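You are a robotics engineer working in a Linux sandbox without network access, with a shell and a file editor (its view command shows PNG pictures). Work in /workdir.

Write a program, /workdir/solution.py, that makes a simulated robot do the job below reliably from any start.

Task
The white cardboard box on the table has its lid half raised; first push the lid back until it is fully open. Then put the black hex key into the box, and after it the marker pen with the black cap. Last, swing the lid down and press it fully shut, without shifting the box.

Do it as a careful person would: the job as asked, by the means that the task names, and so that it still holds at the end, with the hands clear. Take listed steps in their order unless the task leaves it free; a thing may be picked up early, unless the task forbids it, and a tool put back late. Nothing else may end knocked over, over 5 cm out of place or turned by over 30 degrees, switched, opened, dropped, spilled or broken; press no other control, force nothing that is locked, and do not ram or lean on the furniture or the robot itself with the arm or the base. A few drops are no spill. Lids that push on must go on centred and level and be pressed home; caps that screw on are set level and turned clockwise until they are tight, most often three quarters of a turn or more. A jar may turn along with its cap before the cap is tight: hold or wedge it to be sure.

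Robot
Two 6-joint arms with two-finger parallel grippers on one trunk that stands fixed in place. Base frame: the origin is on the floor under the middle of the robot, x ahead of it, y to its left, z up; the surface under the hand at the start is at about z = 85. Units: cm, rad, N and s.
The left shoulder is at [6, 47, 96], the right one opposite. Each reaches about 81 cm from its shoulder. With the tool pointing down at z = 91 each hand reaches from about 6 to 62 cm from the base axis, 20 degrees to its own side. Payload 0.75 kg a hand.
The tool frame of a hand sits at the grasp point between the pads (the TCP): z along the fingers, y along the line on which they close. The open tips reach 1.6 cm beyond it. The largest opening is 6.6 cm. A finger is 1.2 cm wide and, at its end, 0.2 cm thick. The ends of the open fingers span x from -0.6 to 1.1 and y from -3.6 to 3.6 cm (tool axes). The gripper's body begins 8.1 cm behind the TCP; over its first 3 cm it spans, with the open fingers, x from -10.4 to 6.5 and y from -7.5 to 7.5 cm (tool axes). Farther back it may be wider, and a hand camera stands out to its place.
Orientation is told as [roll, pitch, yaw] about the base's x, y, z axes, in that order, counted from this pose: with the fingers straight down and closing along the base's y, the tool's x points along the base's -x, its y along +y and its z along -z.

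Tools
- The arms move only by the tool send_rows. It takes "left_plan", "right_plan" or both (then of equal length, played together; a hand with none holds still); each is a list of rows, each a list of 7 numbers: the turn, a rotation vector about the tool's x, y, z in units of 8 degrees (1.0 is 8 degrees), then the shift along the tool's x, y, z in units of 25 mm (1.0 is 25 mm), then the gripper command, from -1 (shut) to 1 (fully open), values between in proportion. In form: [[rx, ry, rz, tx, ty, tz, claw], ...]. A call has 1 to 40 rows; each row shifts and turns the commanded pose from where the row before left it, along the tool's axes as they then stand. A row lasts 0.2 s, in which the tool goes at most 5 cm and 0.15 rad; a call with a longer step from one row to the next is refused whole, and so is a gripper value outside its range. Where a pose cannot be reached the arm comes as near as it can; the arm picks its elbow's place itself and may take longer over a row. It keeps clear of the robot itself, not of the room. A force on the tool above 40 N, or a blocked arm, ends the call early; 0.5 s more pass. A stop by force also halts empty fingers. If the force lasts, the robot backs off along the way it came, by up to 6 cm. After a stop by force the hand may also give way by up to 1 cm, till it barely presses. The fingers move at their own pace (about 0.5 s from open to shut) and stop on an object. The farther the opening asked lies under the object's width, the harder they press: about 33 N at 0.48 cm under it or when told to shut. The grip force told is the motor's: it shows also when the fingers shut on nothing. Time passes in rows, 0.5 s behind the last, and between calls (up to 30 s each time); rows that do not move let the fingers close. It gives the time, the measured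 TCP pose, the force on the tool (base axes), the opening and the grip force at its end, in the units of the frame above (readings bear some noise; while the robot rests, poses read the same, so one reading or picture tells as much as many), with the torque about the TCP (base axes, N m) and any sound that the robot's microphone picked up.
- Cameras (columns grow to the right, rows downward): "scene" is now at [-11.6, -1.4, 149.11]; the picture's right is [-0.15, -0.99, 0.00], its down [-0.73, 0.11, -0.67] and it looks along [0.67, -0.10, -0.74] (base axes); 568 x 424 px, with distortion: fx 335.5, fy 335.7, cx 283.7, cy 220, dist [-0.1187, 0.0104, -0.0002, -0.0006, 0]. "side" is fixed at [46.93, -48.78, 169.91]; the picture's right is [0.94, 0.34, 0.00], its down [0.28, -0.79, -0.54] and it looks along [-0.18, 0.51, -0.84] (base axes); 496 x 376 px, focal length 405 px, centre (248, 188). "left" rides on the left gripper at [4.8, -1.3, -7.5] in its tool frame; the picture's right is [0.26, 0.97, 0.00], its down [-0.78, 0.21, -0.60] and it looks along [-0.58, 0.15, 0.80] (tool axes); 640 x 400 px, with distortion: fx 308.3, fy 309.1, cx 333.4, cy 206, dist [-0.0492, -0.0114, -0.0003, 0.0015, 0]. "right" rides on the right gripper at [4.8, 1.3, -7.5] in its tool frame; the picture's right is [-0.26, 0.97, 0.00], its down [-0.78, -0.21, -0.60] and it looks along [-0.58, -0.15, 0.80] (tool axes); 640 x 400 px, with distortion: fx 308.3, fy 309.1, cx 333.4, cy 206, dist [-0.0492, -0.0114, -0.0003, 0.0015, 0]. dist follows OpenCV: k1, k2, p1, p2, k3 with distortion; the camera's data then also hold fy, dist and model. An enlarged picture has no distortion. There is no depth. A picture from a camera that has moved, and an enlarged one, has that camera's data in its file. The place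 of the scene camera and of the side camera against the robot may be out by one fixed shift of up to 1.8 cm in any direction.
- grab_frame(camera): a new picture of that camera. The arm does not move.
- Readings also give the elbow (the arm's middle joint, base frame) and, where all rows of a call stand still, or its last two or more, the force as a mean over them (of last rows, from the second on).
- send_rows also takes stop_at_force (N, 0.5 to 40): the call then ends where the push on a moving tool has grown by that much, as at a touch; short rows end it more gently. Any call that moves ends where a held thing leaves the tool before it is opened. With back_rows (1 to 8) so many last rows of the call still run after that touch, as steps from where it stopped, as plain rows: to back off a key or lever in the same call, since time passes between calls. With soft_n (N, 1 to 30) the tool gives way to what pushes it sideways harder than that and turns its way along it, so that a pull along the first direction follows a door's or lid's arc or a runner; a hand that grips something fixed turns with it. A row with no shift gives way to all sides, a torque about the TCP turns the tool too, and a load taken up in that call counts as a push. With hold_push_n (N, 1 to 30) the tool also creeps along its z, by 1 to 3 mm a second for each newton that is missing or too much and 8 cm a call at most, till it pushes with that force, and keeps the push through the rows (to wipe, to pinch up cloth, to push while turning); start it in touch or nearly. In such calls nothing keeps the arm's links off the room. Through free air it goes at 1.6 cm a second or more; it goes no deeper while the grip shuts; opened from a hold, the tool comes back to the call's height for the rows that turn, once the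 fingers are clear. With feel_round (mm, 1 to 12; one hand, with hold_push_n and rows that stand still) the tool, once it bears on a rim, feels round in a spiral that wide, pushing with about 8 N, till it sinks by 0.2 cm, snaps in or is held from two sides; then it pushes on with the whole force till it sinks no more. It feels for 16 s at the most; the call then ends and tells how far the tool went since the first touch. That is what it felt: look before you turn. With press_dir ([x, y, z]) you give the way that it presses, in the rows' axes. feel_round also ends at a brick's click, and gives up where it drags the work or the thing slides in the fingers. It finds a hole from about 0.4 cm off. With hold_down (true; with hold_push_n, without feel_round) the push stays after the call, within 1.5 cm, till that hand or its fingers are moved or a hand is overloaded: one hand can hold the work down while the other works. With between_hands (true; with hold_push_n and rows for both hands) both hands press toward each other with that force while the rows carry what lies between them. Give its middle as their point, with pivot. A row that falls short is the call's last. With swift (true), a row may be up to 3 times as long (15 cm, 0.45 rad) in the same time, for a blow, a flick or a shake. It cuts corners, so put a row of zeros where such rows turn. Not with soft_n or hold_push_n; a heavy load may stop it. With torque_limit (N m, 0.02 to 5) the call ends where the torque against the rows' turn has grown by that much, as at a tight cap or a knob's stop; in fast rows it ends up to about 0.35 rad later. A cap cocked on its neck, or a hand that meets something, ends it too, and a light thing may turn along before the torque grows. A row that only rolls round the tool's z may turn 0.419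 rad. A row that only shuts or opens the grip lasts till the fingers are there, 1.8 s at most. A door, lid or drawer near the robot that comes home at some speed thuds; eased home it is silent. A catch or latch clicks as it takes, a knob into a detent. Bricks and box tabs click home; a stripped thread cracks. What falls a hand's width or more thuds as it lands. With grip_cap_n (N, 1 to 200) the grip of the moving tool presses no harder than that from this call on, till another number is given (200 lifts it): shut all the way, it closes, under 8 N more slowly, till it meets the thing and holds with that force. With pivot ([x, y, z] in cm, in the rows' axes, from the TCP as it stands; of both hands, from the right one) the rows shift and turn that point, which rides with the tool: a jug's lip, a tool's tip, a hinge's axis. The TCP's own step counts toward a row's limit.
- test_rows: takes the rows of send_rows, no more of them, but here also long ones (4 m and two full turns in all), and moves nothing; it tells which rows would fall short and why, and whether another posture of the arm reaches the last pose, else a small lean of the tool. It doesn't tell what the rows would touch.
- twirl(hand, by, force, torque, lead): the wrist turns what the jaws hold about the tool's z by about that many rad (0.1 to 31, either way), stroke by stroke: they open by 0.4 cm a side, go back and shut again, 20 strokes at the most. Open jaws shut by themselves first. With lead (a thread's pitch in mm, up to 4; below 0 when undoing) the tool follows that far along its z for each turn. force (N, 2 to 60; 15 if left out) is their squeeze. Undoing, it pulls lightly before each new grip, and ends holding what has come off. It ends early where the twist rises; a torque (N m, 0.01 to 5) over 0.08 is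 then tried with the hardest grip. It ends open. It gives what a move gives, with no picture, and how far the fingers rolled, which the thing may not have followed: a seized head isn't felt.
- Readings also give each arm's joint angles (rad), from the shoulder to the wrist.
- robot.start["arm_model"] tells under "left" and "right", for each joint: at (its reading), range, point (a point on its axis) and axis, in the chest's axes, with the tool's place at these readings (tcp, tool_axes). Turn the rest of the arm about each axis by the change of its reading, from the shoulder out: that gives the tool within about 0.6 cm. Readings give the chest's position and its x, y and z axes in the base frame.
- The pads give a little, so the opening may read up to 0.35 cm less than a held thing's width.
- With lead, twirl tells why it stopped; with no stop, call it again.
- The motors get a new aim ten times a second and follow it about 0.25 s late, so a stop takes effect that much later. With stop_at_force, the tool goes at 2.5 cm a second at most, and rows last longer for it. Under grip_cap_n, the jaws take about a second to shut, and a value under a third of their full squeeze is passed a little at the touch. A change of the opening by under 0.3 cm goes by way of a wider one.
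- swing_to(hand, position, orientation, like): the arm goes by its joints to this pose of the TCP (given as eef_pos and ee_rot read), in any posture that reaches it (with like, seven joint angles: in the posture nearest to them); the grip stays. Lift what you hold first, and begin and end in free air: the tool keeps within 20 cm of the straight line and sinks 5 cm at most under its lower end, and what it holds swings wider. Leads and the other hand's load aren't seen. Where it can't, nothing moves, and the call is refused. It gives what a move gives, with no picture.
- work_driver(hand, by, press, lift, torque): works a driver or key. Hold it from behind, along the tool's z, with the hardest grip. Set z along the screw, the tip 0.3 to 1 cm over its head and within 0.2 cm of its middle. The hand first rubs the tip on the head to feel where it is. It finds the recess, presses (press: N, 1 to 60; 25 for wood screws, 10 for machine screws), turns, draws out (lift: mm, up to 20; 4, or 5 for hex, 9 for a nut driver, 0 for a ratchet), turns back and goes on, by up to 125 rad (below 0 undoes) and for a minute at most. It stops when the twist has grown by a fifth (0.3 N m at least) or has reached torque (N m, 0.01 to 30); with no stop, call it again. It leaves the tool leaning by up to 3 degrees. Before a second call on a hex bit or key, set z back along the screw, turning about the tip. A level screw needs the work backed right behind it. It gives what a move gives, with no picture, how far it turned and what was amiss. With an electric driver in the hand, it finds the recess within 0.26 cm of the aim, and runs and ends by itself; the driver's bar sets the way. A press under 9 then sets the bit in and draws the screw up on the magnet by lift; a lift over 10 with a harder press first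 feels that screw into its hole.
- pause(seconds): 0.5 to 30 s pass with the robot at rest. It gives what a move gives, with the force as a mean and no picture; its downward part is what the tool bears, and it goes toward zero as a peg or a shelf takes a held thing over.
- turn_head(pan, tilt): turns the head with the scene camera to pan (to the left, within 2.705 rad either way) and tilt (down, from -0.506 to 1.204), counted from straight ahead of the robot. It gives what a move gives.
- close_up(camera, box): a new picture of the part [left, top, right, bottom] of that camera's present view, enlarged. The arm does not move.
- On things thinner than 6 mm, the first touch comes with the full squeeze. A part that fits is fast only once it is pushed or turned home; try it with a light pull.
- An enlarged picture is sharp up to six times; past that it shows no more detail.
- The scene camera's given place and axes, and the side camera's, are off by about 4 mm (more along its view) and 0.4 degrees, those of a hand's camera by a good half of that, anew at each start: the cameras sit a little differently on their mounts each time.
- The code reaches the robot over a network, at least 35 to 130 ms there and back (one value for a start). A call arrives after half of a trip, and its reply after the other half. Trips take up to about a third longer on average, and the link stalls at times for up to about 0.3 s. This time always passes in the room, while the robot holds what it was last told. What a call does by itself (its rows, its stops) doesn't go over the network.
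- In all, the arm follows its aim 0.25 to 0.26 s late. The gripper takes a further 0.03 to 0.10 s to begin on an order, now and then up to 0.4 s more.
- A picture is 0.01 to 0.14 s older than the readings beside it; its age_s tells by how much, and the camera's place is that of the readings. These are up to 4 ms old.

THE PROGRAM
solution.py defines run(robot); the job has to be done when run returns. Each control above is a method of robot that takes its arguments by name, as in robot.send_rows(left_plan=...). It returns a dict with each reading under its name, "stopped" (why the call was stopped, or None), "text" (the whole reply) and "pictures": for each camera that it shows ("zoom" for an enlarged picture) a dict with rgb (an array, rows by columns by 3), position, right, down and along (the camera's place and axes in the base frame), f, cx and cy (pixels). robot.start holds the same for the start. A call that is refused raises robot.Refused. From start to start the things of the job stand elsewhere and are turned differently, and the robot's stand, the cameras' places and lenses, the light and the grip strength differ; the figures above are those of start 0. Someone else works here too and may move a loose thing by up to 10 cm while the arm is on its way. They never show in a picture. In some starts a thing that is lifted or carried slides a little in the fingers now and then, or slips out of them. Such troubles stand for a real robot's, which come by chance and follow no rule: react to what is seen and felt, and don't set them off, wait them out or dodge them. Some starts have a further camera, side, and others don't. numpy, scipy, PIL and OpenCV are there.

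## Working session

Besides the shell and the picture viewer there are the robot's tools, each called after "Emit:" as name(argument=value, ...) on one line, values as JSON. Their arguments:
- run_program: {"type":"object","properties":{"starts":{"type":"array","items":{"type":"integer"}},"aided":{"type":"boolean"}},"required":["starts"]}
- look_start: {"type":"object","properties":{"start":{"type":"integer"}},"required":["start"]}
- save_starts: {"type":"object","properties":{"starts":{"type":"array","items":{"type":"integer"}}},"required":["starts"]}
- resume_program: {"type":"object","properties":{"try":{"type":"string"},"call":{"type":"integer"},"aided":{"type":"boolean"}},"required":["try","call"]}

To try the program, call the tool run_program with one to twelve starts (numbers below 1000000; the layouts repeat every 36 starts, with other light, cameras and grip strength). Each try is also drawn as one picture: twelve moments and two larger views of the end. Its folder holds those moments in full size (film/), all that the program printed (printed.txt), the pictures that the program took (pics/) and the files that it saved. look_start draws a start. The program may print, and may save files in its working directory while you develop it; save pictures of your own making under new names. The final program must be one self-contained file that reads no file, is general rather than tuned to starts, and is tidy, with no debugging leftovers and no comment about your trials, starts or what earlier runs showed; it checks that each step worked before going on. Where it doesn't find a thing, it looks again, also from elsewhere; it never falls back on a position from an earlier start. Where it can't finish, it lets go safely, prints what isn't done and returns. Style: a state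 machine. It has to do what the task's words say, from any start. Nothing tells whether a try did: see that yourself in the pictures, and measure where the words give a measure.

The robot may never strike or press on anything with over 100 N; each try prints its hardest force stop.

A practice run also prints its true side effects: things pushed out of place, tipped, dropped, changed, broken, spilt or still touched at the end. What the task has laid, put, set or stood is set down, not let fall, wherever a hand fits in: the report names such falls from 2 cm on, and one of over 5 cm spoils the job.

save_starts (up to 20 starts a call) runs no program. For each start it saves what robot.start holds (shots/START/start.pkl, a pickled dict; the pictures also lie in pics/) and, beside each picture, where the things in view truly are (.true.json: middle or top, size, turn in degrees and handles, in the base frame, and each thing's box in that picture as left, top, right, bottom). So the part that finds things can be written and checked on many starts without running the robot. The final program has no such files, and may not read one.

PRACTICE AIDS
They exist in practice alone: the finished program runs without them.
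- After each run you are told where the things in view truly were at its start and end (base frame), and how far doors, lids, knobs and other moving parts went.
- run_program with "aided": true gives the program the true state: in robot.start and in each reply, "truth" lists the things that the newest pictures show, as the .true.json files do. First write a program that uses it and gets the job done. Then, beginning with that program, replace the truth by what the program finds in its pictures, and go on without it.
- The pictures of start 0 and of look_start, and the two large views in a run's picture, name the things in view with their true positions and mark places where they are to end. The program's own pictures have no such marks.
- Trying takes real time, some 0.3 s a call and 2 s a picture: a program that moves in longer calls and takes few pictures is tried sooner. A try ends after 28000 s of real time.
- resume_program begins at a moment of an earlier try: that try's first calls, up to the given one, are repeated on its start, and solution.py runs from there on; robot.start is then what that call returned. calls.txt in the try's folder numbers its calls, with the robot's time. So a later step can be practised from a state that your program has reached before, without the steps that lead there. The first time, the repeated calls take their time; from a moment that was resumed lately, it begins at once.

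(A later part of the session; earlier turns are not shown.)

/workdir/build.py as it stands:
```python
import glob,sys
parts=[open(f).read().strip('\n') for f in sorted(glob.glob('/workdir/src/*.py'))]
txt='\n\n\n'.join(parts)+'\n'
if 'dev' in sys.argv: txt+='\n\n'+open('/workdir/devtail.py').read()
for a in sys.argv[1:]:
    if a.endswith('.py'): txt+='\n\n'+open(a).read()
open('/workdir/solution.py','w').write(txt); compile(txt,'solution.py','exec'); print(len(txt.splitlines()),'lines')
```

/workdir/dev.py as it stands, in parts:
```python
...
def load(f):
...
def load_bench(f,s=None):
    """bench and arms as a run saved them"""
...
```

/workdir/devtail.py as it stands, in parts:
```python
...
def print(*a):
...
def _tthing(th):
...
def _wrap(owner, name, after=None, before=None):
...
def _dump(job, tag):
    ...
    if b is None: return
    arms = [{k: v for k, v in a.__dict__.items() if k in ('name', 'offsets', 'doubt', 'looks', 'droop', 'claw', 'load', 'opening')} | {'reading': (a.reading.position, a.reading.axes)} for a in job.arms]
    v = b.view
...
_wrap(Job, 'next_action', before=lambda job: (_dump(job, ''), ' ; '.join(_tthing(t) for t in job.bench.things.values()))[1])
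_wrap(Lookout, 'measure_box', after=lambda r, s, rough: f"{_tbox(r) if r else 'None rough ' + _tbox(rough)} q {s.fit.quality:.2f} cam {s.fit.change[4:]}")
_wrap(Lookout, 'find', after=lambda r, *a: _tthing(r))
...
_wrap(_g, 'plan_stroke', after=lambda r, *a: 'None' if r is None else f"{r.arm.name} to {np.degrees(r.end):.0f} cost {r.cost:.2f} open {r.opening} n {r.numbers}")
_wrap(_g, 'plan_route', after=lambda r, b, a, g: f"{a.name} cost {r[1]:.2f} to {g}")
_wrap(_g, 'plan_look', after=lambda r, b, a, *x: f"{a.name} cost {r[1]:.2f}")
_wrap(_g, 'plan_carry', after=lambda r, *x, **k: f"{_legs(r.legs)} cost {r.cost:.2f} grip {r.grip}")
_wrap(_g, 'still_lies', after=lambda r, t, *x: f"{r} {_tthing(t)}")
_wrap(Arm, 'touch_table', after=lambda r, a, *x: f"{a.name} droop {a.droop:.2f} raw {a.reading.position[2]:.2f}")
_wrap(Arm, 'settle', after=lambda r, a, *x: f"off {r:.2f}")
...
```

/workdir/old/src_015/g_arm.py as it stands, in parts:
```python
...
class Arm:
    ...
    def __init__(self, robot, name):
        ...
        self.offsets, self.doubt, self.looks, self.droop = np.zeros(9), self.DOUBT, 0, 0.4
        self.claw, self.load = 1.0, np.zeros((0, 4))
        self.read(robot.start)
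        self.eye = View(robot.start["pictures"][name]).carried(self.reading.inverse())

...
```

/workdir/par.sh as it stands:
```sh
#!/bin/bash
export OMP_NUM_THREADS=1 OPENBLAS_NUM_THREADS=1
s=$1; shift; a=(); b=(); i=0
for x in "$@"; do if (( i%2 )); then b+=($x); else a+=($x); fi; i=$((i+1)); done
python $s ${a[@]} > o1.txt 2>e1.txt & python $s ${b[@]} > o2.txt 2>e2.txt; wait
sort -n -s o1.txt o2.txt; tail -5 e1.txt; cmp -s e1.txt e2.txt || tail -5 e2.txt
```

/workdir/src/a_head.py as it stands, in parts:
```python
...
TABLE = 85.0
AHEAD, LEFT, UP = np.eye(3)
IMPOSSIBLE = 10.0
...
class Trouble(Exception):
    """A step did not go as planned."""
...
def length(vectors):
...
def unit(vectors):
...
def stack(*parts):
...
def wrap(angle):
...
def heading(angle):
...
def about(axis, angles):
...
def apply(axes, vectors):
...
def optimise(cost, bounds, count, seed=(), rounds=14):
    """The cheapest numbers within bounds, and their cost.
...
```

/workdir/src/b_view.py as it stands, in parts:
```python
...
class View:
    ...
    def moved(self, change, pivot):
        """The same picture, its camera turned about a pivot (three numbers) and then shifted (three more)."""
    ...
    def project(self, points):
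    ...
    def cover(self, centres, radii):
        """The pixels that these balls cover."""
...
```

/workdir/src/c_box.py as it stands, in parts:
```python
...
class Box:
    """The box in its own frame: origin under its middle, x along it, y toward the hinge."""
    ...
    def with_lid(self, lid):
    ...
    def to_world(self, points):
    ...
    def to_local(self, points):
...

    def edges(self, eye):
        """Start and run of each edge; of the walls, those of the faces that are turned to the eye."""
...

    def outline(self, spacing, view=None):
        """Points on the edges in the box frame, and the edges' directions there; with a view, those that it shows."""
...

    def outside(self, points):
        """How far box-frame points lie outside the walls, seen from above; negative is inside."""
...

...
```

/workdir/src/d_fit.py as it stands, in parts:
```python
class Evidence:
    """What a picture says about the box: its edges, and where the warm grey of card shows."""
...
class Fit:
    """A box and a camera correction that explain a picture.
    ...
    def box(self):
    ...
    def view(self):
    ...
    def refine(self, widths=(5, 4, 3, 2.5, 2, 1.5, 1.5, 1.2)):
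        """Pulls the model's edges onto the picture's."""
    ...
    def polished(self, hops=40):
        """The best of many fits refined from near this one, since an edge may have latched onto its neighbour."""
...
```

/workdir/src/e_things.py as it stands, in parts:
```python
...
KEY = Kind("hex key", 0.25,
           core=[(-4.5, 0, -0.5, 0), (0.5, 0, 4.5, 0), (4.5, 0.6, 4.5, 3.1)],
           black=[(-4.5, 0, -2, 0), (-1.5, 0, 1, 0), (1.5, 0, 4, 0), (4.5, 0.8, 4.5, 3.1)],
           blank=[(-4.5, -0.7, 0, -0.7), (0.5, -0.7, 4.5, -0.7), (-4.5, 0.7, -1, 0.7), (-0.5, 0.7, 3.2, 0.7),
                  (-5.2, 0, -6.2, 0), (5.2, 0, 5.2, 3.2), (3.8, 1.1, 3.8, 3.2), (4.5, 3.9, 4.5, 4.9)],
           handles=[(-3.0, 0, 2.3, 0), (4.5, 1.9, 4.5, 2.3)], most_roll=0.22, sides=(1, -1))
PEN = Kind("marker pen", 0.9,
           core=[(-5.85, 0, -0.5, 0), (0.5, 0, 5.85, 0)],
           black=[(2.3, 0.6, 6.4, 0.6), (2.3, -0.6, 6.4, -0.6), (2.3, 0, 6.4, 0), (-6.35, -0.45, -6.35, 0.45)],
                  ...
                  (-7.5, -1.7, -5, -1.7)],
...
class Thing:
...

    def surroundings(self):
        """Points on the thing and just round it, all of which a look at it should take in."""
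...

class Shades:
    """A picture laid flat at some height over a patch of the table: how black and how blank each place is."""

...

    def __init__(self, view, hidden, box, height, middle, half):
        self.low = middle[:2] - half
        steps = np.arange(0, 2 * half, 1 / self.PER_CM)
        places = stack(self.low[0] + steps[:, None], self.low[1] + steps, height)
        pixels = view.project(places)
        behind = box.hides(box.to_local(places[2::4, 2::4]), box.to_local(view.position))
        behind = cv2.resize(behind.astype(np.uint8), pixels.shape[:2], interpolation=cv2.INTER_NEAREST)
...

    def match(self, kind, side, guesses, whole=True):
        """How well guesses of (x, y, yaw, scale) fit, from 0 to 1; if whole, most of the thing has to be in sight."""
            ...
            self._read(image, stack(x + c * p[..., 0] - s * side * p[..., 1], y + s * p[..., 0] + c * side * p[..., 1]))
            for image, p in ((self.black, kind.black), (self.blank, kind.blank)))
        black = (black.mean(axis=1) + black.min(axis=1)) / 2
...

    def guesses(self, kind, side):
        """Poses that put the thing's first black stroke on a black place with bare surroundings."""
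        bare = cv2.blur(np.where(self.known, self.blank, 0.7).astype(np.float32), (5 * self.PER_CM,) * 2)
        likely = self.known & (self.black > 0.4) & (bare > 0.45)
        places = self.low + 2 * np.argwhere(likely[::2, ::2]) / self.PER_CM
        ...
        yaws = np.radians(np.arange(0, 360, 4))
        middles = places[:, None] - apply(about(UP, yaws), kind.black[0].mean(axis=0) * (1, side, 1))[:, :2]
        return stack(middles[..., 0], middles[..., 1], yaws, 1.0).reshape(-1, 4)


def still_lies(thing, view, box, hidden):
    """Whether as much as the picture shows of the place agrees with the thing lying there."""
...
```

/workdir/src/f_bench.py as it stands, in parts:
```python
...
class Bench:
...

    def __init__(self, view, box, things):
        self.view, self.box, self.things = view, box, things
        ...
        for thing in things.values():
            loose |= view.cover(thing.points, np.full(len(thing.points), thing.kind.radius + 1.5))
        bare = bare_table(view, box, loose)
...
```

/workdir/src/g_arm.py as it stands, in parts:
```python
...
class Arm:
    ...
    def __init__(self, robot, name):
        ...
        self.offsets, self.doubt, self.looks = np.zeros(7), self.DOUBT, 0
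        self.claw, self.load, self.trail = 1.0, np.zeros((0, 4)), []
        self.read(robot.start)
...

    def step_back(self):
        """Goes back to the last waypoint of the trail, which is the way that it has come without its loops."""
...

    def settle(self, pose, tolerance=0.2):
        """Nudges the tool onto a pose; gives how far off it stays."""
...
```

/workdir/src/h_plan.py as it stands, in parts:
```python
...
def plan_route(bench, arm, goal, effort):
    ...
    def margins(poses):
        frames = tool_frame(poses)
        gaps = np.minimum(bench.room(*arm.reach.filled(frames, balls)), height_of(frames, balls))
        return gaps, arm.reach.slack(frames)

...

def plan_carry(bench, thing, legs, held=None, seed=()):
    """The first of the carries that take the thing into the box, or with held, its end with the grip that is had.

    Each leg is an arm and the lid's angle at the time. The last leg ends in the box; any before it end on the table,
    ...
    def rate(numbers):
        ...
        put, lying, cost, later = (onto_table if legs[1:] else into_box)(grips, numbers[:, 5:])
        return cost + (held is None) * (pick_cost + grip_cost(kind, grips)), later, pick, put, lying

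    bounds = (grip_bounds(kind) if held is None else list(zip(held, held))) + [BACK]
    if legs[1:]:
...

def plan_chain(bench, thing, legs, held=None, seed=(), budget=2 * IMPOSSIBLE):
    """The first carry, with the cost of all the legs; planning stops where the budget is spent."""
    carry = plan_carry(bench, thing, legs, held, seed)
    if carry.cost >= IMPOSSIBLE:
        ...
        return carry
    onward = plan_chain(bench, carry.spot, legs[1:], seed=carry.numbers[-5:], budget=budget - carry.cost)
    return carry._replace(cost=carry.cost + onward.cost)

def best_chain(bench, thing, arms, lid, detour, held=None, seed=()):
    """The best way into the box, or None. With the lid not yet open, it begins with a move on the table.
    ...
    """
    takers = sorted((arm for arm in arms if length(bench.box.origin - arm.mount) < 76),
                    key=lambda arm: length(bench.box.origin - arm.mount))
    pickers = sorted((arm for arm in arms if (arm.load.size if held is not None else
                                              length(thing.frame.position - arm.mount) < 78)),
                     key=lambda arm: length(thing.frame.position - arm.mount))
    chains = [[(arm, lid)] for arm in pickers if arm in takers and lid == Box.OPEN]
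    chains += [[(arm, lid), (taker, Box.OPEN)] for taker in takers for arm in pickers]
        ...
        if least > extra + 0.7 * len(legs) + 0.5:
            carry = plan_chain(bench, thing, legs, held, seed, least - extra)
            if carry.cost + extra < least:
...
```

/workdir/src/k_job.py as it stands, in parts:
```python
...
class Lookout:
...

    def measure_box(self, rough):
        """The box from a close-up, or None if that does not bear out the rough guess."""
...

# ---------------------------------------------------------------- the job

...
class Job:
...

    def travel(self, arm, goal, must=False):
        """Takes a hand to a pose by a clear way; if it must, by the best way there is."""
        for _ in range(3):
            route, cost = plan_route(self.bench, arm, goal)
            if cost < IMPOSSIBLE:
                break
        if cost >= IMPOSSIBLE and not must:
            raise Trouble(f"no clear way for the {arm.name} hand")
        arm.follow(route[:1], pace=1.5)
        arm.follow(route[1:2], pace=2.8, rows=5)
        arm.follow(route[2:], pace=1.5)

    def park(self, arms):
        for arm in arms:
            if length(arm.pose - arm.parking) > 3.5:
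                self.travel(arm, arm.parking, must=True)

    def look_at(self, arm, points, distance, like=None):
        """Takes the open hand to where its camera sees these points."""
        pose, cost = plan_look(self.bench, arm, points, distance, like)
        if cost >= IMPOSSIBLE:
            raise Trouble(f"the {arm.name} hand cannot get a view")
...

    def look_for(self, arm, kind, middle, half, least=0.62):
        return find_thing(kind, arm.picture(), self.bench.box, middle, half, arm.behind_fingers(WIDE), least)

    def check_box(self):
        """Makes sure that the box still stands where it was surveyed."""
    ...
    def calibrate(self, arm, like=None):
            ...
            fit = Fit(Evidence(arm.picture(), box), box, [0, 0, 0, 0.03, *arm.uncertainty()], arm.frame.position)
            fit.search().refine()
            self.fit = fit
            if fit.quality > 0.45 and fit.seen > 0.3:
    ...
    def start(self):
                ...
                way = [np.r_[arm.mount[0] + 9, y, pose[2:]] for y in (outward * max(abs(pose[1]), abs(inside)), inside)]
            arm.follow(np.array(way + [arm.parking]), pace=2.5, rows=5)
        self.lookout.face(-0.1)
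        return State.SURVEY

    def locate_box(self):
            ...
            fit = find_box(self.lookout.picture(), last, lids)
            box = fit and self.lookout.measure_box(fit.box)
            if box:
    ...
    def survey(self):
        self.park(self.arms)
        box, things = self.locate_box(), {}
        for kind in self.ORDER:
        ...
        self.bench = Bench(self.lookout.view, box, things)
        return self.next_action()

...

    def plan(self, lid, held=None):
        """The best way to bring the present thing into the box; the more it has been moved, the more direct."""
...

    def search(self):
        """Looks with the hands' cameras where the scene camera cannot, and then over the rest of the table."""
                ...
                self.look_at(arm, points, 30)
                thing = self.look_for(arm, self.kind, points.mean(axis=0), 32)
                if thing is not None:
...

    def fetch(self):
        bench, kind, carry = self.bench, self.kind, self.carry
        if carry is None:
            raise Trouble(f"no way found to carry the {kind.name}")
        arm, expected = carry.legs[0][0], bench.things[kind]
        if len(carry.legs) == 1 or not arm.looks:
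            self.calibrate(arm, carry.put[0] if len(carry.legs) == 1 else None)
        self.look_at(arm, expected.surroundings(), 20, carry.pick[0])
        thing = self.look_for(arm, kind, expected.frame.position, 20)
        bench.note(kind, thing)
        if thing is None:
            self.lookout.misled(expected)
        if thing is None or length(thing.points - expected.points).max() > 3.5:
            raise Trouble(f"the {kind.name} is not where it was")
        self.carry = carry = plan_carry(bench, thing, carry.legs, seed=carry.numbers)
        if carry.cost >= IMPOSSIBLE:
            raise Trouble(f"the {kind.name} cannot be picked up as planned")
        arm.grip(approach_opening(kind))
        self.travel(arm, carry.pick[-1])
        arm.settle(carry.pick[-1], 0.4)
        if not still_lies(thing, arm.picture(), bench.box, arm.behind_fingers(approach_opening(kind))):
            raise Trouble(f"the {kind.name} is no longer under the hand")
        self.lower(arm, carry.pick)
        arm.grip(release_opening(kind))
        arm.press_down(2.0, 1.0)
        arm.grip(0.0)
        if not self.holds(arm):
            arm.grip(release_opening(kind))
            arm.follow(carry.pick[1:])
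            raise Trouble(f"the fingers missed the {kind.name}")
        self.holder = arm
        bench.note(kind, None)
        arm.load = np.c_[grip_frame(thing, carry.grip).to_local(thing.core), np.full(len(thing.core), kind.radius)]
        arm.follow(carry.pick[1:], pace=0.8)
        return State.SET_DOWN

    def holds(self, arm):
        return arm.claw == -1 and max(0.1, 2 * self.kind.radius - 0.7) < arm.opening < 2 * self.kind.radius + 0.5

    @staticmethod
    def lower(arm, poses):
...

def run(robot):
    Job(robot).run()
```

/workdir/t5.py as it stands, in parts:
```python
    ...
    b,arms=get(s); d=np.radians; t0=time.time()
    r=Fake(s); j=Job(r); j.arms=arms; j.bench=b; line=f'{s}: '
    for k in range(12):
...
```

```bash
cd /workdir && python - <<'E'
p='/workdir/src/h_plan.py'; s=open(p).read()
s=s.replace("gaps = np.minimum(bench.room(*arm.reach.filled(frames, balls)), height_of(frames, balls))\n        return gaps","gaps = np.minimum(bench.room(*arm.reach.filled(frames, balls)), 0.5 * height_of(frames, balls))\n        return gaps")
# no more re-planning with a held thing
s=s.replace('''def plan_carry(bench, thing, legs, held=None, seed=()):
    """The first of the carries that take the thing into the box, or with held, its end with the grip that is had.
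''','''def plan_carry(bench, thing, legs, seed=()):
    """The first of the carries that take the thing into the box.
''')
s=s.replace("cost + (held is None) * (pick_cost + grip_cost(kind, grips))","cost + pick_cost + grip_cost(kind, grips)")
s=s.replace("bounds = (grip_bounds(kind) if held is None else list(zip(held, held))) + [BACK]","bounds = grip_bounds(kind) + [BACK]")
s=s.replace("def plan_chain(bench, thing, legs, held=None, seed=(), budget=2 * IMPOSSIBLE):","def plan_chain(bench, thing, legs, seed, budget):")
s=s.replace("carry = plan_carry(bench, thing, legs, held, seed)","carry = plan_carry(bench, thing, legs, seed)")
s=s.replace("legs[1:], seed=carry.numbers[-5:], budget=budget - carry.cost)","legs[1:], carry.numbers[-5:], budget - carry.cost)")
s=s.replace("def best_chain(bench, thing, arms, lid, detour, held=None, seed=()):","def best_chain(bench, thing, arms, lid, detour, seed):")
s=s.replace('''    takers = sorted((arm for arm in arms if length(bench.box.origin - arm.mount) < 76),
                    key=lambda arm: length(bench.box.origin - arm.mount))
    pickers = sorted((arm for arm in arms if (arm.load.size if held is not None else
                                              length(thing.frame.position - arm.mount) < 78)),
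                     key=lambda arm: length(thing.frame.position - arm.mount))
''','''    def nearest_first(place, most):
        near = [arm for arm in arms if length(place - arm.mount) < most]
        return sorted(near, key=lambda arm: length(place - arm.mount))

    takers, pickers = nearest_first(bench.box.origin, 76), nearest_first(thing.frame.position, 78)
''')
s=s.replace("plan_chain(bench, thing, legs, held, seed, least - extra)","plan_chain(bench, thing, legs, seed, least - extra)")
open(p,'w').write(s)

p='/workdir/src/e_things.py'; s=open(p).read()
s=s.replace('''    """A picture laid flat at some height over a patch of the table: how black and how blank each place is."""''','''    """A picture laid flat over a patch of the table, to seek a kind of thing: how black and blank each place is."""''')
s=s.replace('''    def __init__(self, view, hidden, box, height, middle, half):
        self.low = middle[:2] - half
        steps = np.arange(0, 2 * half, 1 / self.PER_CM)
        places = stack(self.low[0] + steps[:, None], self.low[1] + steps, height)
        pixels = view.project(places)
''','''    def __init__(self, kind, view, hidden, bench, middle, half):
        self.kind, self.low, box = kind, middle[:2] - half, bench.box
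        steps = np.arange(0, 2 * half, 1 / self.PER_CM)
        places = stack(self.low[0] + steps[:, None], self.low[1] + steps, TABLE + kind.radius)
        pixels, self.on_table = view.project(places), places[..., 0] > bench.front - 0.5
        if kind is KEY and PEN in bench.things:
            hidden = hidden | bench.things[PEN].cover(view, 0.3)
''')
s=s.replace("def match(self, kind, side, guesses, whole=True):","def match(self, side, guesses, whole=True):")
s=s.replace("((self.black, kind.black), (self.blank, kind.blank))","((self.black, self.kind.black), (self.blank, self.kind.blank))")
s=s.replace("def guesses(self, kind, side):","def guesses(self, side):")
s=s.replace("likely = self.known & (self.black","likely = self.known & self.on_table & (self.black")
s=s.replace("apply(about(UP, yaws), kind.black[0]","apply(about(UP, yaws), self.kind.black[0]")
s=s.replace('''    def surroundings(self):''','''    def cover(self, view, margin):
        return view.cover(self.points, np.full(len(self.points), self.kind.radius + margin))

    def surroundings(self):''')
a=s.index("def still_lies")
s=s[:a]+'''    def refined(self, side, guess, room, whole=True):
        """The thing that fits best within some room round a guess."""
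        (x, y, yaw, _), cost = optimise(lambda pool: -self.match(side, pool, whole), np.c_[guess - room, guess + room],
                                        1200, guess)
        return Thing(self.kind, x, y, yaw, side, -cost)


def find_again(thing, view, hidden, bench):
    """The thing as a picture from close by shows it, if what can be seen of it agrees with it lying about there."""
    shades = Shades(thing.kind, view, hidden, bench, thing.frame.position, 12)
    guess = np.array([*thing.frame.position[:2], thing.yaw, 1])
    found = shades.refined(thing.side, guess, np.array([1.5, 1.5, 0.1, 0.1]), whole=False)
    return found if found.likeness > 0.75 else None


def find_thing(kind, view, hidden, bench, middle, half, least):
    """The thing, if the picture shows it lying within this far of a place on the table or in the box."""
    shades, found = Shades(kind, view, hidden, bench, middle, half), []
    for side in kind.sides:
        guesses = shades.guesses(side)
        if len(guesses):
            fits = [shades.match(side, part) for part in np.array_split(guesses, 1 + len(guesses) // 9000)]
            found.append(shades.refined(side, guesses[np.concatenate(fits).argmax()], np.array([0.7, 0.7, 0.1, 0.1])))
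    best = max(found, key=lambda thing: thing.likeness, default=None)
    if best is None or best.likeness < least:
        return None
    # The markings lie on the side that faces the camera, so they seem shifted along the thing.
    sight = best.frame.to_local(view.position[None])[0]
    x, y, _ = best.frame.position + best.frame.axes[:, 0] * 0.8 * kind.radius * sight[0] / length(sight[1:])
    return Thing(kind, x, y, best.yaw, best.side, best.likeness)
'''
s=s.replace("1.0).reshape(-1, 4)\n\n\n    def refined","1.0).reshape(-1, 4)\n\n    def refined")
open(p,'w').write(s)
p='/workdir/src/f_bench.py'; s=open(p).read()
s=s.replace("view.cover(thing.points, np.full(len(thing.points), thing.kind.radius + 1.5))","thing.cover(view, 1.5)")
open(p,'w').write(s)
E
grep -E "look_for|still_lies" runs/01[245]*/log.txt | sed -e 's/runs.//; s/_start/ /; s/.log.txt:.[ 0-9]*s. */ /' | cut -c1-125 | grep -v "015 11" | head -70
```

```text
012 0 look_for hex key [ 38.61 -11.99] yaw 279 side 1 sc 1.00 | err [-0.76  1.05] 0 z 85.2 (0.4s)
012 0 look_for hex key [29.5  -0.77] yaw 254 side 1 sc 0.98 | err [-0.32  1.18] 1 z 85.2 (0.5s)
012 0 look_for hex key [43.22 11.09] yaw 253 side 1 sc 0.97 | err [-0.4   1.51] 1 z 85.6 (0.2s)
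012 0 look_for marker pen [ 35.67 -24.2 ] yaw 300 side 1 sc 1.00 | err [-0.63  1.6 ] 0 z 85.9 (0.3s)
012 0 look_for marker pen [29.9  -3.87] yaw 270 side 1 sc 1.00 | err [-0.1   1.33] -0 z 85.9 (0.5s)
012 0 look_for marker pen [44.7   8.11] yaw 65 side 1 sc 0.80 | err [-0.3   0.91] 2 z 86.6 (0.2s)
012 2 look_for hex key [59.69 -4.95] yaw 207 side 1 sc 1.00 | err [0.82 1.38] -1 z 85.2 (0.3s)
012 2 look_for hex key [42.77 -1.62] yaw 271 side 1 sc 0.99 | err [0.51 1.43] -1 z 85.2 (0.4s)
012 2 look_for hex key [50.28 19.17] yaw 204 side 1 sc 0.90 | err [0.51 1.75] -0 z 85.6 (0.4s)
012 2 look_for marker pen [ 58.22 -21.43] yaw 277 side 1 sc 0.99 | err [1.12 1.57] -1 z 85.9 (0.1s)
012 2 look_for marker pen [43.82  0.69] yaw 70 side 1 sc 0.96 | err [0.62 1.79] 1 z 85.9 (0.2s)
012 2 look_for marker pen [43.69  0.85] yaw 66 side 1 sc 0.96 | err [1.19 1.85] -1 z 86.0 (0.2s)
012 2 look_for marker pen [52.77 20.66] yaw 207 side 1 sc 0.94 | err [0.97 2.16] -1 z 86.4 (0.2s)
014 16 look_for hex key [ 47.27 -19.41] yaw 110 side 1 sc 1.00 | err [0.8  0.58] 1 z 85.2 (0.3s)
014 16 still_lies False hex key [ 47.27 -19.41] yaw 110 side 1 sc 0.41 | err [-2.6   4.48] 1 z 85.2 (0.0s)
014 16 look_for hex key [ 50.69 -23.45] yaw 108 side 1 sc 1.00 | err [0.83 0.45] -1 z 85.2 (0.4s)
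014 16 still_lies True hex key [ 50.69 -23.45] yaw 108 side 1 sc 1.00 | err [0.83 0.45] -1 z 85.2 (0.0s)
014 16 look_for hex key [47.61 -4.9 ] yaw 201 side 1 sc 0.96 | err [0.99 0.56] -1 z 85.6 (0.1s)
014 16 look_for marker pen [ 40.68 -40.84] yaw 177 side 1 sc 0.98 | err [0.38 0.56] 2 z 85.9 (0.2s)
014 16 still_lies True marker pen [ 40.68 -40.84] yaw 177 side 1 sc 0.99 | err [0.38 0.56] 2 z 85.9 (0.0s)
014 16 look_for marker pen [49.36 -3.24] yaw 224 side 1 sc 0.89 | err [1.76 0.86] 1 z 86.6 (0.1s)
014 25 look_for hex key [ 51.43 -22.98] yaw 194 side 1 sc 0.96 | err [ 0.25 -0.39] 2 z 85.2 (0.3s)
014 25 still_lies False hex key [ 51.43 -22.98] yaw 194 side 1 sc 0.40 | err [-1.07 -2.97] -1 z 85.3 (0.0s)
014 25 look_for hex key [ 56.07 -14.28] yaw 201 side 1 sc 0.99 | err [ 0.27 -0.44] 2 z 85.2 (0.2s)
014 25 still_lies True hex key [ 56.07 -14.28] yaw 201 side 1 sc 0.98 | err [ 0.27 -0.44] 2 z 85.2 (0.0s)
014 25 look_for hex key [39.83 -1.22] yaw 270 side 1 sc 0.95 | err [ 1.18 -0.64] 1 z 85.2 (0.2s)
014 25 still_lies True hex key [39.83 -1.22] yaw 270 side 1 sc 0.99 | err [ 1.18 -0.64] 1 z 85.2 (0.0s)
014 25 look_for hex key [46.71 13.75] yaw 325 side 1 sc 0.99 | err [ 1.12 -0.4 ] 1 z 85.6 (0.2s)
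014 25 look_for marker pen [ 53.2  -33.02] yaw 350 side 1 sc 0.93 | err [ 0.4  -0.62] 1 z 85.9 (0.2s)
014 25 still_lies True marker pen [ 53.2  -33.02] yaw 350 side 1 sc 0.95 | err [ 0.4  -0.62] 1 z 85.9 (0.0s)
014 25 look_for marker pen [40.52 -1.82] yaw 88 side 1 sc 0.98 | err [ 1.12 -0.82] 1 z 85.9 (0.2s)
014 25 still_lies True marker pen [40.52 -1.82] yaw 88 side 1 sc 0.96 | err [ 1.12 -0.82] 1 z 85.9 (0.0s)
014 25 look_for marker pen [47.99 14.31] yaw 172 side 1 sc 0.96 | err [ 1.69 -0.19] 0 z 86.8 (0.2s)
015 12 look_for marker pen [ 54.98 -25.41] yaw 14 side 1 sc 0.99 | err [0.98 0.49] 0 z 85.9 (0.2s)
015 12 still_lies True marker pen [ 54.98 -25.41] yaw 14 side 1 sc 0.90 | err [0.98 0.49] 0 z 85.9 (0.0s)
015 12 look_for hex key [55.33 -8.5 ] yaw 9 side 1 sc 1.00 | err [ 0.94 -0.06] 2 z 85.2 (0.5s)
015 12 still_lies True hex key [55.33 -8.5 ] yaw 9 side 1 sc 0.93 | err [ 0.94 -0.06] 2 z 85.2 (0.0s)
015 12 look_for hex key [ 49.81 -34.94] yaw 276 side 1 sc 0.99 | err [0.66 0.06] 2 z 85.2 (0.2s)
015 12 still_lies True hex key [ 49.81 -34.94] yaw 276 side 1 sc 1.00 | err [0.66 0.06] 2 z 85.2 (0.0s)
015 12 look_for hex key [ 50.05 -34.43] yaw 268 side 1 sc 0.98 | err [ 0.29 -0.22] 1 z 85.2 (0.4s)
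015 12 still_lies True hex key [ 50.05 -34.43] yaw 268 side 1 sc 0.98 | err [ 0.29 -0.22] 1 z 85.2 (0.0s)
015 12 look_for hex key [52.54  5.1 ] yaw 237 side 1 sc 0.91 | err [ 0.76 -0.32] -1 z 85.6 (0.2s)
015 12 look_for marker pen [ 44.64 -13.36] yaw 300 side 1 sc 0.93 | err [ 1.84 -0.36] 1 z 85.8 (0.3s)
015 12 still_lies True marker pen [ 44.64 -13.36] yaw 300 side 1 sc 0.82 | err [ 1.84 -0.36] 1 z 85.8 (0.0s)
015 12 look_for marker pen [53.31  9.73] yaw 269 side 1 sc 0.92 | err [1.31 0.03] -0 z 86.5 (0.2s)
015 6 look_for hex key [56.35 -2.25] yaw 167 side 1 sc 1.00 | err [1.07 2.15] 1 z 85.2 (0.5s)
015 6 look_for None (0.2s)
015 6 look_for None (0.3s)
015 6 look_for hex key [32.43 19.37] yaw 272 side -1 sc 0.73 | err [-22.09  26.78] 106 z 85.2 (0.5s)
015 7 look_for hex key [45.87 -5.21] yaw 83 side 1 sc 0.97 | err [ 0.33 -0.9 ] 1 z 85.2 (0.3s)
015 7 still_lies False hex key [45.87 -5.21] yaw 83 side 1 sc 0.65 | err [ 0.73 -6.45] -1 z 85.2 (0.0s)
015 7 look_for hex key [31.95 -0.56] yaw 276 side -1 sc 0.63 | err [-10.11  -2.13] -168 z 85.2 (0.3s)
015 7 look_for None (0.4s)
015 7 look_for None (0.2s)
015 7 look_for None (0.2s)
015 7 look_for None (0.2s)
015 7 look_for None (0.2s)
015 7 look_for hex key [46.38 -0.23] yaw 84 side 1 sc 0.98 | err [ 1.23 -1.47] 0 z 85.2 (0.7s)
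015 7 look_for hex key [45.19  0.96] yaw 86 side 1 sc 0.89 | err [ 0.05 -0.27] 2 z 85.2 (0.4s)
015 7 still_lies True hex key [45.19  0.96] yaw 86 side 1 sc 0.87 | err [ 0.05 -0.27] 2 z 85.2 (0.0s)
015 7 look_for hex key [42.62 -2.33] yaw 83 side 1 sc 0.95 | err [ 0.28 -0.44] 0 z 85.2 (0.4s)
015 7 still_lies True hex key [42.62 -2.33] yaw 83 side 1 sc 0.87 | err [ 0.28 -0.44] 0 z 85.2 (0.0s)
015 7 look_for hex key [ 39.12 -19.27] yaw 314 side 1 sc 0.98 | err [ 0.42 -3.07] -1 z 85.2 (0.4s)
015 7 still_lies True hex key [ 39.12 -19.27] yaw 314 side 1 sc 0.97 | err [ 0.42 -3.07] -1 z 85.2 (0.0s)
015 7 look_for hex key [ 39.22 -18.09] yaw 310 side 1 sc 0.92 | err [ 0.79 -2.27] -1 z 85.2 (0.5s)
015 7 still_lies True hex key [ 39.22 -18.09] yaw 310 side 1 sc 0.98 | err [ 0.79 -2.27] -1 z 85.2 (0.0s)
015 7 look_for hex key [ 40.05 -16.2 ] yaw 311 side 1 sc 0.92 | err [ 1.13 -1.9 ] 1 z 85.2 (0.4s)
015 7 still_lies True hex key [ 40.05 -16.2 ] yaw 311 side 1 sc 0.87 | err [ 1.13 -1.9 ] 1 z 85.2 (0.0s)
015 7 look_for hex key [ 39.66 -15.82] yaw 309 side 1 sc 0.99 | err [ 0.75 -1.52] -1 z 85.2 (0.5s)
015 7 still_lies True hex key [ 39.66 -15.82] yaw 309 side 1 sc 0.90 | err [ 0.75 -1.52] -1 z 85.2 (0.0s)
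```

```bash
cd /workdir && grep -v -E "plan_route|settle|  grip |press_down|plan_carry|learn|calibrate" runs/015_start6/log.txt | cut -c1-150 | head -48
```

```text
[  0     0s] start ========== cpu 0
[  7    11s] survey ========== cpu 0
[  9    11s]   measure_box box [42.61  7.29] yaw 268.1 lid 74.2 | err [1.31 1.09] 0.1 true lid 74.9 q 0.90 cam [-0.   -0.    0.    0.    0.    0.43] (
[ 12    11s]   find None (4.9s)
[ 13    11s]   find marker pen [ 47.8  -31.71] yaw 91 side 1 sc 0.97 | err [1.2  0.99] -2 z 85.9 (1.8s)
[ 13    11s] next_action marker pen [ 47.8  -31.71] yaw 91 side 1 sc 0.97 | err [1.2  0.99] -2 z 85.9
[ 13    11s] search ========== cpu 9
[ 13    11s]   plan_look left cost 1.04 (0.4s)
[ 13    11s]   plan_look right cost 1.49 (0.4s)
[ 13    11s]   plan_look left cost 0.51 (0.3s)
[ 21    29s]   plan_look left cost 1.14 (0.3s)
[ 26    38s]   look_for hex key [56.35 -2.25] yaw 167 side 1 sc 1.00 | err [1.07 2.15] 1 z 85.2 (0.5s)
[ 26    38s] survey ========== cpu 15
[ 35    50s]   measure_box box [42.6   7.28] yaw 268.2 lid 74.2 | err [1.3  1.08] 0.2 true lid 74.9 q 0.89 cam [ 0. -0.  0.  0.  0.  0.] (0.2s)
[ 38    50s]   find None (4.8s)
[ 39    50s]   find marker pen [ 47.72 -31.68] yaw 91 side 1 sc 0.97 | err [1.12 1.02] -2 z 85.9 (1.7s)
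[ 39    50s] next_action hex key [56.35 -2.25] yaw 167 side 1 sc 1.00 | err [1.07 2.15] 1 z 85.2 ; marker pen [ 47.72 -31.68] yaw 91 side 1 sc 0.97 | 
[ 39    50s]   plan hex key lid 150 rr cost 4.04 grip [0.65 0.56 0.05 3.89] spot [ 41.92 -20.97] (20.0s)
[ 39    50s]   plan hex key lid 74 r'r cost 3.91 grip [0.66 0.53 0.05 2.55] spot [ 45.39 -14.14] (23.1s)
[ 39    50s]   plan marker pen lid 150 r cost 1.73 grip [ 0.14 -0.46 -0.07  1.03] spot [42.6   6.71] (1.9s)
[ 39    50s] open_lid ========== cpu 69
[ 39    50s]   plan_stroke left to 135 cost 0.30 open 0.0 n [-1.97  0.57 -0.13 -3.76  7.21  0.01  0.   -0.    0.03] (1.7s)
[ 39    50s]   plan_look left cost 0.41 (0.2s)
[ 74   132s] survey ========== cpu 76
[ 82   141s]   measure_box box [42.54  7.28] yaw 268.1 lid 151.9 | err [1.24 1.08] 0.1 true lid 150.0 q 0.84 cam [ 0. -0. -0.  0. -0.  0.] (0.2s)
[ 85   141s]   find hex key [ 47.36 -34.61] yaw 273 side 1 sc 0.87 | err [ -7.92 -30.21] 107 z 85.2 (4.8s)
[ 86   141s]   find marker pen [ 47.77 -31.59] yaw 91 side 1 sc 0.97 | err [1.17 1.11] -2 z 85.9 (1.9s)
[ 86   141s] next_action hex key [ 47.36 -34.61] yaw 273 side 1 sc 0.87 | err [ -7.92 -30.21] 107 z 85.2 ; marker pen [ 47.77 -31.59] yaw 91 side 1 sc
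[ 86   141s]   plan hex key lid 150 r cost 4.15 grip [0.49 0.08 0.18 2.51] spot [41.44  7.77] (12.5s)
[ 86   141s] fetch ========== cpu 98
[ 86   141s]   plan_look right cost 0.85 (0.3s)
[ 97   178s]   plan_look right cost 0.96 (0.2s)
[107   194s]   plan_look right cost 0.03 (0.2s)
[113   203s]   look_for None (0.2s)
[113   203s] PRINT FETCH: the hex key is not where it was
[113   203s] recover ========== cpu 105
[113   203s] survey ========== cpu 105
[120   210s]   measure_box box [42.56  7.26] yaw 267.9 lid 105.8 | err [1.26 1.06] -0.1 true lid 150.0 q 0.78 cam [ 0. -0. -0.  0. -0.  0.] (0.3s)
[123   210s]   find None (4.4s)
[124   210s]   find marker pen [ 47.78 -31.69] yaw 91 side 1 sc 0.97 | err [1.18 1.01] -2 z 85.9 (1.6s)
[124   210s] next_action marker pen [ 47.78 -31.69] yaw 91 side 1 sc 0.97 | err [1.18 1.01] -2 z 85.9
[124   210s] search ========== cpu 114
[124   210s]   plan_look left cost 0.15 (0.2s)
[124   210s]   plan_look right cost 0.44 (0.2s)
[124   210s]   plan_look left cost 0.15 (0.2s)
[131   229s]   look_for None (0.3s)
[131   229s]   plan_look left cost 1.20 (0.3s)
[131   229s]   plan_look right cost 1.70 (0.3s)
```

```bash
cd /workdir && python - <<'E'
p='/workdir/src/g_arm.py'; s=open(p).read()
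a=s.index("    def step_back(self):"); b=s.index("    def settle(")
s=s[:a]+'''    def retrace(self, keep):
        """Goes back along the trail, its way from the parking place without loops, till so many waypoints are left."""
        self.follow(np.array(self.trail[min(keep, len(self.trail)) - 1:][::-1]), pace=0.8)

'''+s[b:]
s=s.replace("self.claw, self.load, self.trail = 1.0, np.zeros((0, 4)), []","self.claw, self.load = 1.0, np.zeros((0, 4))\n        self.trail, self.travelled = [], 1")
open(p,'w').write(s)

p='/workdir/src/c_box.py'; s=open(p).read()
s=s.replace('''    def edges(self, eye):''','''    def twin_lid(self, eye):
        """The other angle at which the lid's free edge would show at the same place."""
        _, y, z = self.to_local(eye) - self.HINGE
        return wrap(2 * np.arctan2(z, -y) - self.lid) + np.pi

    def edges(self, eye):''')
s=s.replace('''    def outside(self, points):''','''    def under_open_lid(self, points):
        x, y, _ = self.to_local(points).T
        return (np.abs(x) < self.LID_HALF + 1) & (y > self.HALF_WIDTH) & (y < self.HALF_WIDTH + self.LID)

    def outside(self, points):''')
open(p,'w').write(s)

p='/workdir/src/k_job.py'; s=open(p).read()
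def between(a,b,new):
    global s
    i=s.index(a); j=s.index(b,i); s=s[:i]+new+s[j:]
between("    def measure_box(","# ---------------------------------------------------------------- the job",'''    def measure_box(self, rough, expected_lid):
        """The box from a close-up, or None if that does not bear out the rough guess."""
        def rating(fit):
            return fit.rating() + 0.5 * fit.quality + 0.03 * (abs(fit.box.lid - expected_lid) < 0.15)

        guesses = [rough]
        for lid in (expected_lid, rough.twin_lid(self.view.position)):
            if lid < Box.OPEN + 0.15 and all(abs(lid - box.lid) > 0.15 for box in guesses):
                guesses.append(rough.with_lid(lid))
        evidence = Evidence(self.close_up(np.vstack([box.to_world(box.outline(3.0)[0]) for box in guesses]), 20), rough)
        sigma = [0.6, 0.6, 0.03, 0.06] + ([0.006, 0.006, 0.006, 0, 0, 0.7] if self.change is None else [0] * 6)
        fit = max((Fit(evidence, box, sigma).search((4, 2), 400).polished(25) for box in guesses), key=rating)
        self.fit = fit
        if fit.quality < 0.4:
            return None
        if self.change is None:
            self.change = fit.change[4:]
            self.view = self.view.moved(self.change, self.view.position)
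        return fit.box

    def find(self, kind, bench):
        """The thing, sought all over the table and confirmed in a close-up, or None."""
        tried, best, least = np.zeros_like(self.view.valid), None, self.least_likeness[kind]
        for _ in range(3):
            rough = least < 0.93 and find_thing(kind, self.view, tried, bench, np.array([bench.front + 30, -14]), 48, 0.5)
            if not rough:
                break
            middle = rough.frame.position
            view = self.close_up(middle + 14 * heading(np.arange(8) * np.pi / 4), 4)
            best = find_thing(kind, view, ~view.valid, bench, middle, 18, least) or best
            least = least if best is None else best.likeness
            tried |= rough.cover(self.view, 0.8)
        return best

    def misled(self, thing):
        """Asks for a better likeness from now on, since a hand found nothing where this thing seemed to lie."""
        if thing.likeness < 0.88:
            self.least_likeness[thing.kind] = max(self.least_likeness[thing.kind], thing.likeness + 0.03)


''')
between("    def travel(self","    def look_at(",'''    def travel(self, arm, goal, must=False):
        """Takes a hand to a pose by a clear way. If it must, it goes back along its trail until there is one."""
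        route, gaps, cost = plan_route(self.bench, arm, goal, 1)
        if cost > 2.5:
            route, gaps, cost = plan_route(self.bench, arm, goal, 4)
        if cost >= IMPOSSIBLE / 2:
            if not must or len(arm.trail) < 2:
                raise Trouble(f"no clear way for the {arm.name} hand")
            arm.retrace(len(arm.trail) - 1)
            return self.travel(arm, goal, must)
        arm.travelled = len(arm.trail)
        for waypoint, gap, pace in zip(route, gaps, (1.6, 2.8, 1.6)):
            arm.follow(waypoint[None], pace=np.clip(0.7 * gap, 0.9, pace), rows=3 if gap < 4 else 5)
            arm.travelled = len(arm.trail)

    def park(self, arms):
        for arm in arms:
            if apart(arm.pose, arm.parking) > 4:
                self.travel(arm, arm.parking, must=True)

''')
between("    def look_for(","    def check_box(",'''    def look_for(self, arm, kind, middle, half, least):
        return find_thing(kind, arm.picture(), arm.behind_fingers(WIDE), self.bench, middle, half, least)

''')
s=s.replace('''            fit.search().refine()
''','''            fit = fit.search().polished()
''')
s=s.replace('''            arm.follow(np.array(way + [arm.parking]), pace=2.5, rows=5)
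''','''            arm.follow(np.array(way + [arm.parking]), pace=2.5, rows=5)
            arm.trail = [arm.parking]
''')
s=s.replace("box = fit and self.lookout.measure_box(fit.box)","box = fit and self.lookout.measure_box(fit.box, Box.HALF_RAISED if last is None else last.lid)")
between("        box, things = self.locate_box(), {}","        return self.next_action()",'''        known = self.bench.things if self.bench else {}
        bench = Bench(self.locate_box(), self.lookout.view, {})
        for kind in (PEN, KEY):
            if kind not in self.stowed:
                bench.note(kind, self.lookout.find(kind, bench) or known.get(kind))
        self.bench = Bench(bench.box, bench.view, bench.things)
''')
between("    def plan(self, lid","    def search(self)",'''    def plan(self, lid):
        """The best way to bring the present thing into the box; the more it has been moved, the more direct."""
        kind = self.kind
        return best_chain(self.bench, self.bench.things[kind], self.arms, lid, 0.3 + 0.3 * self.tries[kind] ** 2,
                          self.hints.get(kind, ()))

    def must_move_first(self):
        """Whether the open lid would be so much in the way of the present thing that it is better moved now."""
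        later, box = self.plan(Box.OPEN), self.bench.box
        cost = np.inf if later is None else later.cost + 3 * box.under_open_lid(self.bench.things[self.kind].points).mean()
        self.carry = self.plan(box.lid) if cost > 3.2 else None
        if self.carry is not None and self.carry.cost < cost - 0.3:
            return True
        self.ready.add(self.kind)
        return False

''')
s=s.replace("thing = self.look_for(arm, self.kind, points.mean(axis=0), 32)","thing = self.look_for(arm, self.kind, points.mean(axis=0), 32, 0.7 if zone is inside else 0.8)")
between("    def fetch(self):","def run(robot):",'''    def fetch(self):
        bench, kind, carry = self.bench, self.kind, self.carry
        if carry is None:
            raise Trouble(f"no way found to carry the {kind.name}")
        arm, expected = carry.legs[0][0], bench.things[kind]
        if len(carry.legs) == 1 or not arm.looks:
            self.calibrate(arm, carry.put[0] if len(carry.legs) == 1 else None)
        self.look_at(arm, expected.surroundings(), 20, carry.pick[0])
        thing = self.look_for(arm, kind, expected.frame.position, 20, 0.78)
        bench.note(kind, thing)
        if thing is None:
            self.lookout.misled(expected)
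        if thing is None or length(thing.points - expected.points).max() > 3.5:
            raise Trouble(f"the {kind.name} is not where it was")
        carry = plan_carry(bench, thing, carry.legs, carry.numbers)
        if carry.cost >= IMPOSSIBLE:
            raise Trouble(f"the {kind.name} cannot be picked up as planned")
        arm.grip(approach_opening(kind))
        self.travel(arm, carry.pick[-1])
        self.carry = carry._replace(pick=self.line_up(arm, thing, carry))
        self.pick_up(arm, thing)
        return State.SET_DOWN

    def line_up(self, arm, thing, carry):
        """The poses of the pick, turned and moved sideways to where the hovering hand's camera shows the thing."""
        arm.settle(carry.pick[-1], 0.4)
        seen = find_again(thing, arm.picture(), arm.behind_fingers(approach_opening(thing.kind)), self.bench)
        if seen is None:
            raise Trouble(f"the {thing.kind.name} is no longer under the hand")
        before, now = (each.frame @ grip_frame(thing, carry.grip) for each in (thing, seen))
        across = unit(now.axes[:, 1] * (1, 1, 0))
        return carry.pick + np.r_[across * (across @ (now.position - before.position)), wrap(seen.yaw - thing.yaw), 0, 0]

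    def pick_up(self, arm, thing):
        kind, poses = thing.kind, self.carry.pick
        if not self.lower(arm, poses):
            raise Trouble(f"the {arm.name} hand does not get down to the table")
        arm.grip(release_opening(kind))
        arm.press_down(2.0, 1.0)
        arm.grip(0.0)
        if not max(0.1, 2 * kind.radius - 0.7) < arm.opening < 2 * kind.radius + 0.5:
            arm.grip(approach_opening(kind))
            raise Trouble(f"the fingers missed the {kind.name}")
        self.holder = arm
        self.bench.note(kind, None)
        arm.load = np.c_[grip_frame(thing, self.carry.grip).to_local(thing.core), np.full(len(thing.core), kind.radius)]
        arm.follow(poses[1:], pace=0.8)

    @staticmethod
    def lower(arm, poses):
        """Comes down along these poses (lowest first); tells whether a fingertip then rests lightly on the table."""
        arm.follow(poses[:0:-1], pace=0.8)
        if arm.settle(poses[1]) > 1.0:
            return False
        arm.follow((poses[:1] + poses[1:2]) / 2)
        arm.press_down(2.0, 2.4)
        return abs(arm.height()) < 0.9

    def set_down(self):
        arm, kind, carry = self.holder, self.kind, self.carry
        poses, into_box = carry.put, len(carry.legs) == 1
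        self.travel(arm, poses[-1])
        self.check_box()
        if arm.opening < 0.1:
            raise Trouble(f"the {kind.name} is no longer in the hand")
        arm.settle(poses[-1], 0.3)
        if into_box:
            arm.follow(poses[-2::-1])
        if not (arm.settle(poses[0], 0.4) < 1.0 if into_box else self.lower(arm, poses)):
            raise Trouble(f"the {arm.name} hand does not get down with the {kind.name}")
        self.let_go()
        self.bench.note(kind, carry.spot)
        arm.follow(poses[1:])
        self.trust_box = False
        if into_box:
            self.look_at(arm, carry.spot.surroundings(), 24, poses[0])
            self.note(kind, self.look_for(arm, kind, self.bench.box.origin, 14, 0.68))
        else:
            self.tries[kind] += 1
            self.hints[kind] = carry.numbers[-5:]
        return State.SURVEY

    def let_go(self):
        arm, self.holder = self.holder, None
        arm.load = arm.load[:0]
        arm.grip(release_opening(self.kind))

    # ---- when things go wrong, and the end

    def recover(self):
        """Backs out of a step that has failed, and lays a thing that is still held back where it was taken from."""
        if self.bench is None:
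            return State.SURVEY if self.tries[State.SURVEY] else State.FINISH
        if self.holder is not None and self.holder.opening < 0.1:
            self.let_go()
        for arm in self.arms:
            if len(arm.trail) > arm.travelled or apart(arm.pose, arm.trail[-1]) > 4:
                arm.retrace(arm.travelled)
        if self.holder is not None:
            arm, poses = self.holder, self.carry.pick
            self.travel(arm, poses[-1], must=True)
            self.lower(arm, poses)
            self.let_go()
            arm.follow(poses[1:])
        return State.SURVEY

    def finish(self):
        """Frees and clears the hands, and tells how far the job has got."""
        try:
            if self.bench is not None:
                self.recover()
                self.park(self.arms)
        except (Trouble, self.robot.Refused) as trouble:
            print(f"FINISH: {trouble}")
        missing = ["opening the lid"] * (not self.opened)
        missing += [f"putting the {kind.name} into the box" for kind in self.ORDER if kind not in self.stowed]
        missing += ["pressing the lid shut"] * (not self.shut)
        print("Not done: " + ", ".join(missing) + "." if missing else "Done: key and pen are in the box, its lid is shut.")
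        return State.END


''')
open(p,'w').write(s)
p='/workdir/src/f_bench.py'; s=open(p).read()
s=s.replace("def __init__(self, view, box, things):","def __init__(self, box, view, things):")
open(p,'w').write(s)
import re
for p in ('dev.py','t3.py','t5.py','t6.py'):
    s=open(p).read(); s=re.sub(r'Bench\((\w[\w.]*),(\w[\w.]*),',r'Bench(\2,\1,',s); open(p,'w').write(s)
p='/workdir/devtail.py'; s=open(p).read()
s=s.replace("lambda r, s, rough: f","lambda r, s, rough, *a: f")
s=s.replace("_wrap(_g, 'plan_route', after=lambda r, b, a, g: f\"{a.name} cost {r[1]:.2f} to {g}\")","_wrap(_g, 'plan_route', after=lambda r, b, a, g, e: f\"{a.name} cost {r[2]:.2f} gaps {np.array(r[1])} to {g}\")")
s=s.replace("_wrap(_g, 'still_lies', after=lambda r, t, *x: f\"{r} {_tthing(t)}\")","_wrap(_g, 'find_again', after=lambda r, t, *x: _tthing(r))\n_wrap(Job, 'line_up', after=lambda r, j, a, t, c: f'{(r - c.pick)[0, :4]}')\n_wrap(Arm, 'retrace', before=lambda a, k: f'{a.name} {len(a.trail)} -> {k}')")
s=s.replace("_wrap(Arm, 'touch_table', after=lambda r, a, *x: f\"{a.name} droop {a.droop:.2f} raw {a.reading.position[2]:.2f}\")","_wrap(Arm, 'height', after=lambda r, a: f'{a.name} {r:.2f}')")
s=s.replace("'looks', 'droop',","'looks',")
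open(p,'w').write(s)
E
grep -n "Bench(" *.py src/*.py | grep -v solution; grep -n "locate_box\|lookout.view" src/k_job.py
```

```text
dev.py:29:    return Bench(box,v,things),arms
t2.py:15:    b=Bench(v,box,things)
t3.py:20:    b=Bench(box,v,things)
t5.py:9:        b=Bench(b.box,b.view,{**b.things,KEY:Thing(KEY,*(k.frame.position+o)[:2],k.yaw,1)})
src/k_job.py:195:        bench = Bench(self.locate_box(), self.lookout.view, {})
src/k_job.py:199:        self.bench = Bench(bench.box, bench.view, bench.things)
178:    def locate_box(self):
195:        bench = Bench(self.locate_box(), self.lookout.view, {})
```

```bash
cd /workdir && python - <<'E'
p='/workdir/src/k_job.py'; s=open(p).read()
s=s.replace('''        known = self.bench.things if self.bench else {}
        bench = Bench(self.locate_box(), self.lookout.view, {})
''','''        box, known = self.locate_box(), self.bench.things if self.bench else {}
        bench = Bench(box, self.lookout.view, {})
''').replace("self.bench = Bench(bench.box, bench.view, bench.things)","self.bench = Bench(box, bench.view, bench.things)")
open(p,'w').write(s)
E
python - <<'E'
from dev import *
for f,l in (('015_start6/bench_086',151),('015_start12/bench_011',74),('015_start6/bench_013',74.8)):
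    b,_=load_bench(f'runs/{f}.pkl'); print(np.degrees(b.box.with_lid(np.radians(l)).twin_lid(b.view.position)))
E
sed -i 's/^    r=Fake(s); j=Job(r)/    r=Fake(s); j=Job(r)/' t5.py; time ./par.sh t5.py 6 11 7 12; python build.py dev
```

```text
116.07125252954889
18.289307308225126
192.20224707601713
6: h:r'r c4.2 g0.8,0.4,0.1,2.6 gap0.7->44,-16 | OPEN | h:r c1.7 g0.9,0.4,0.0,0.1 gap7.2 FALL1.1 gap1.1 r2.0 | m:r c1.9 g0.7,-0.3,-0.0,1.9 gap6.2 FALL1.5 gap0.9 r2.5 | 44s
7: h:r'l c5.2 g0.5,-0.2,0.0,0.6 gap6.3->43,-17 | OPEN | h:rl c4.3 g0.2,-0.1,-0.0,1.1 gap5.0->40,-17 | h:l c3.0 g0.2,-0.7,0.0,0.5 gap0.9 FALL1.4 gap1.3 r9.4 | m:rl c3.8 g0.9,-0.2,0.0,0.2 gap13.3->39,-15 | m:l c2.8 g0.3,-0.6,0.3,0.1 gap1.3 FALL1.4 gap1.2 r11.6 | 155s
11: h:r'l'l c3.3 g0.6,-0.1,0.0,0.5 gap1.0->42,-7 | h:l'l c2.6 g0.4,-0.5,-0.0,0.6 gap3.8->46,22 | OPEN | h:l c1.1 g0.3,-0.3,0.0,0.2 gap1.7 FALL1.0 gap1.4 r3.7 | m:rl c3.3 g0.8,-0.1,0.0,1.6 gap2.7->42,-10 | m:l c2.6 g0.5,0.5,-0.4,1.4 gap1.5 FALL1.1 gap1.0 r3.7 | 115s
12: OPEN | h:rl c4.6 g0.5,-0.4,0.0,1.2 gap1.1->45,-14 | h:l c3.2 g0.1,-0.7,0.1,0.2 gap1.0 FALL1.4 gap1.3 r2.8 | m:rl c4.5 g0.5,-0.2,0.0,0.6 gap2.0->45,-13 | m:l c3.5 g0.1,-0.6,0.3,0.2 gap1.3 FALL1.6 gap1.0 r3.4 | 125s
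1907 lines
real	4m0.839s
user	7m13.990s
sys	0m0.248s
```

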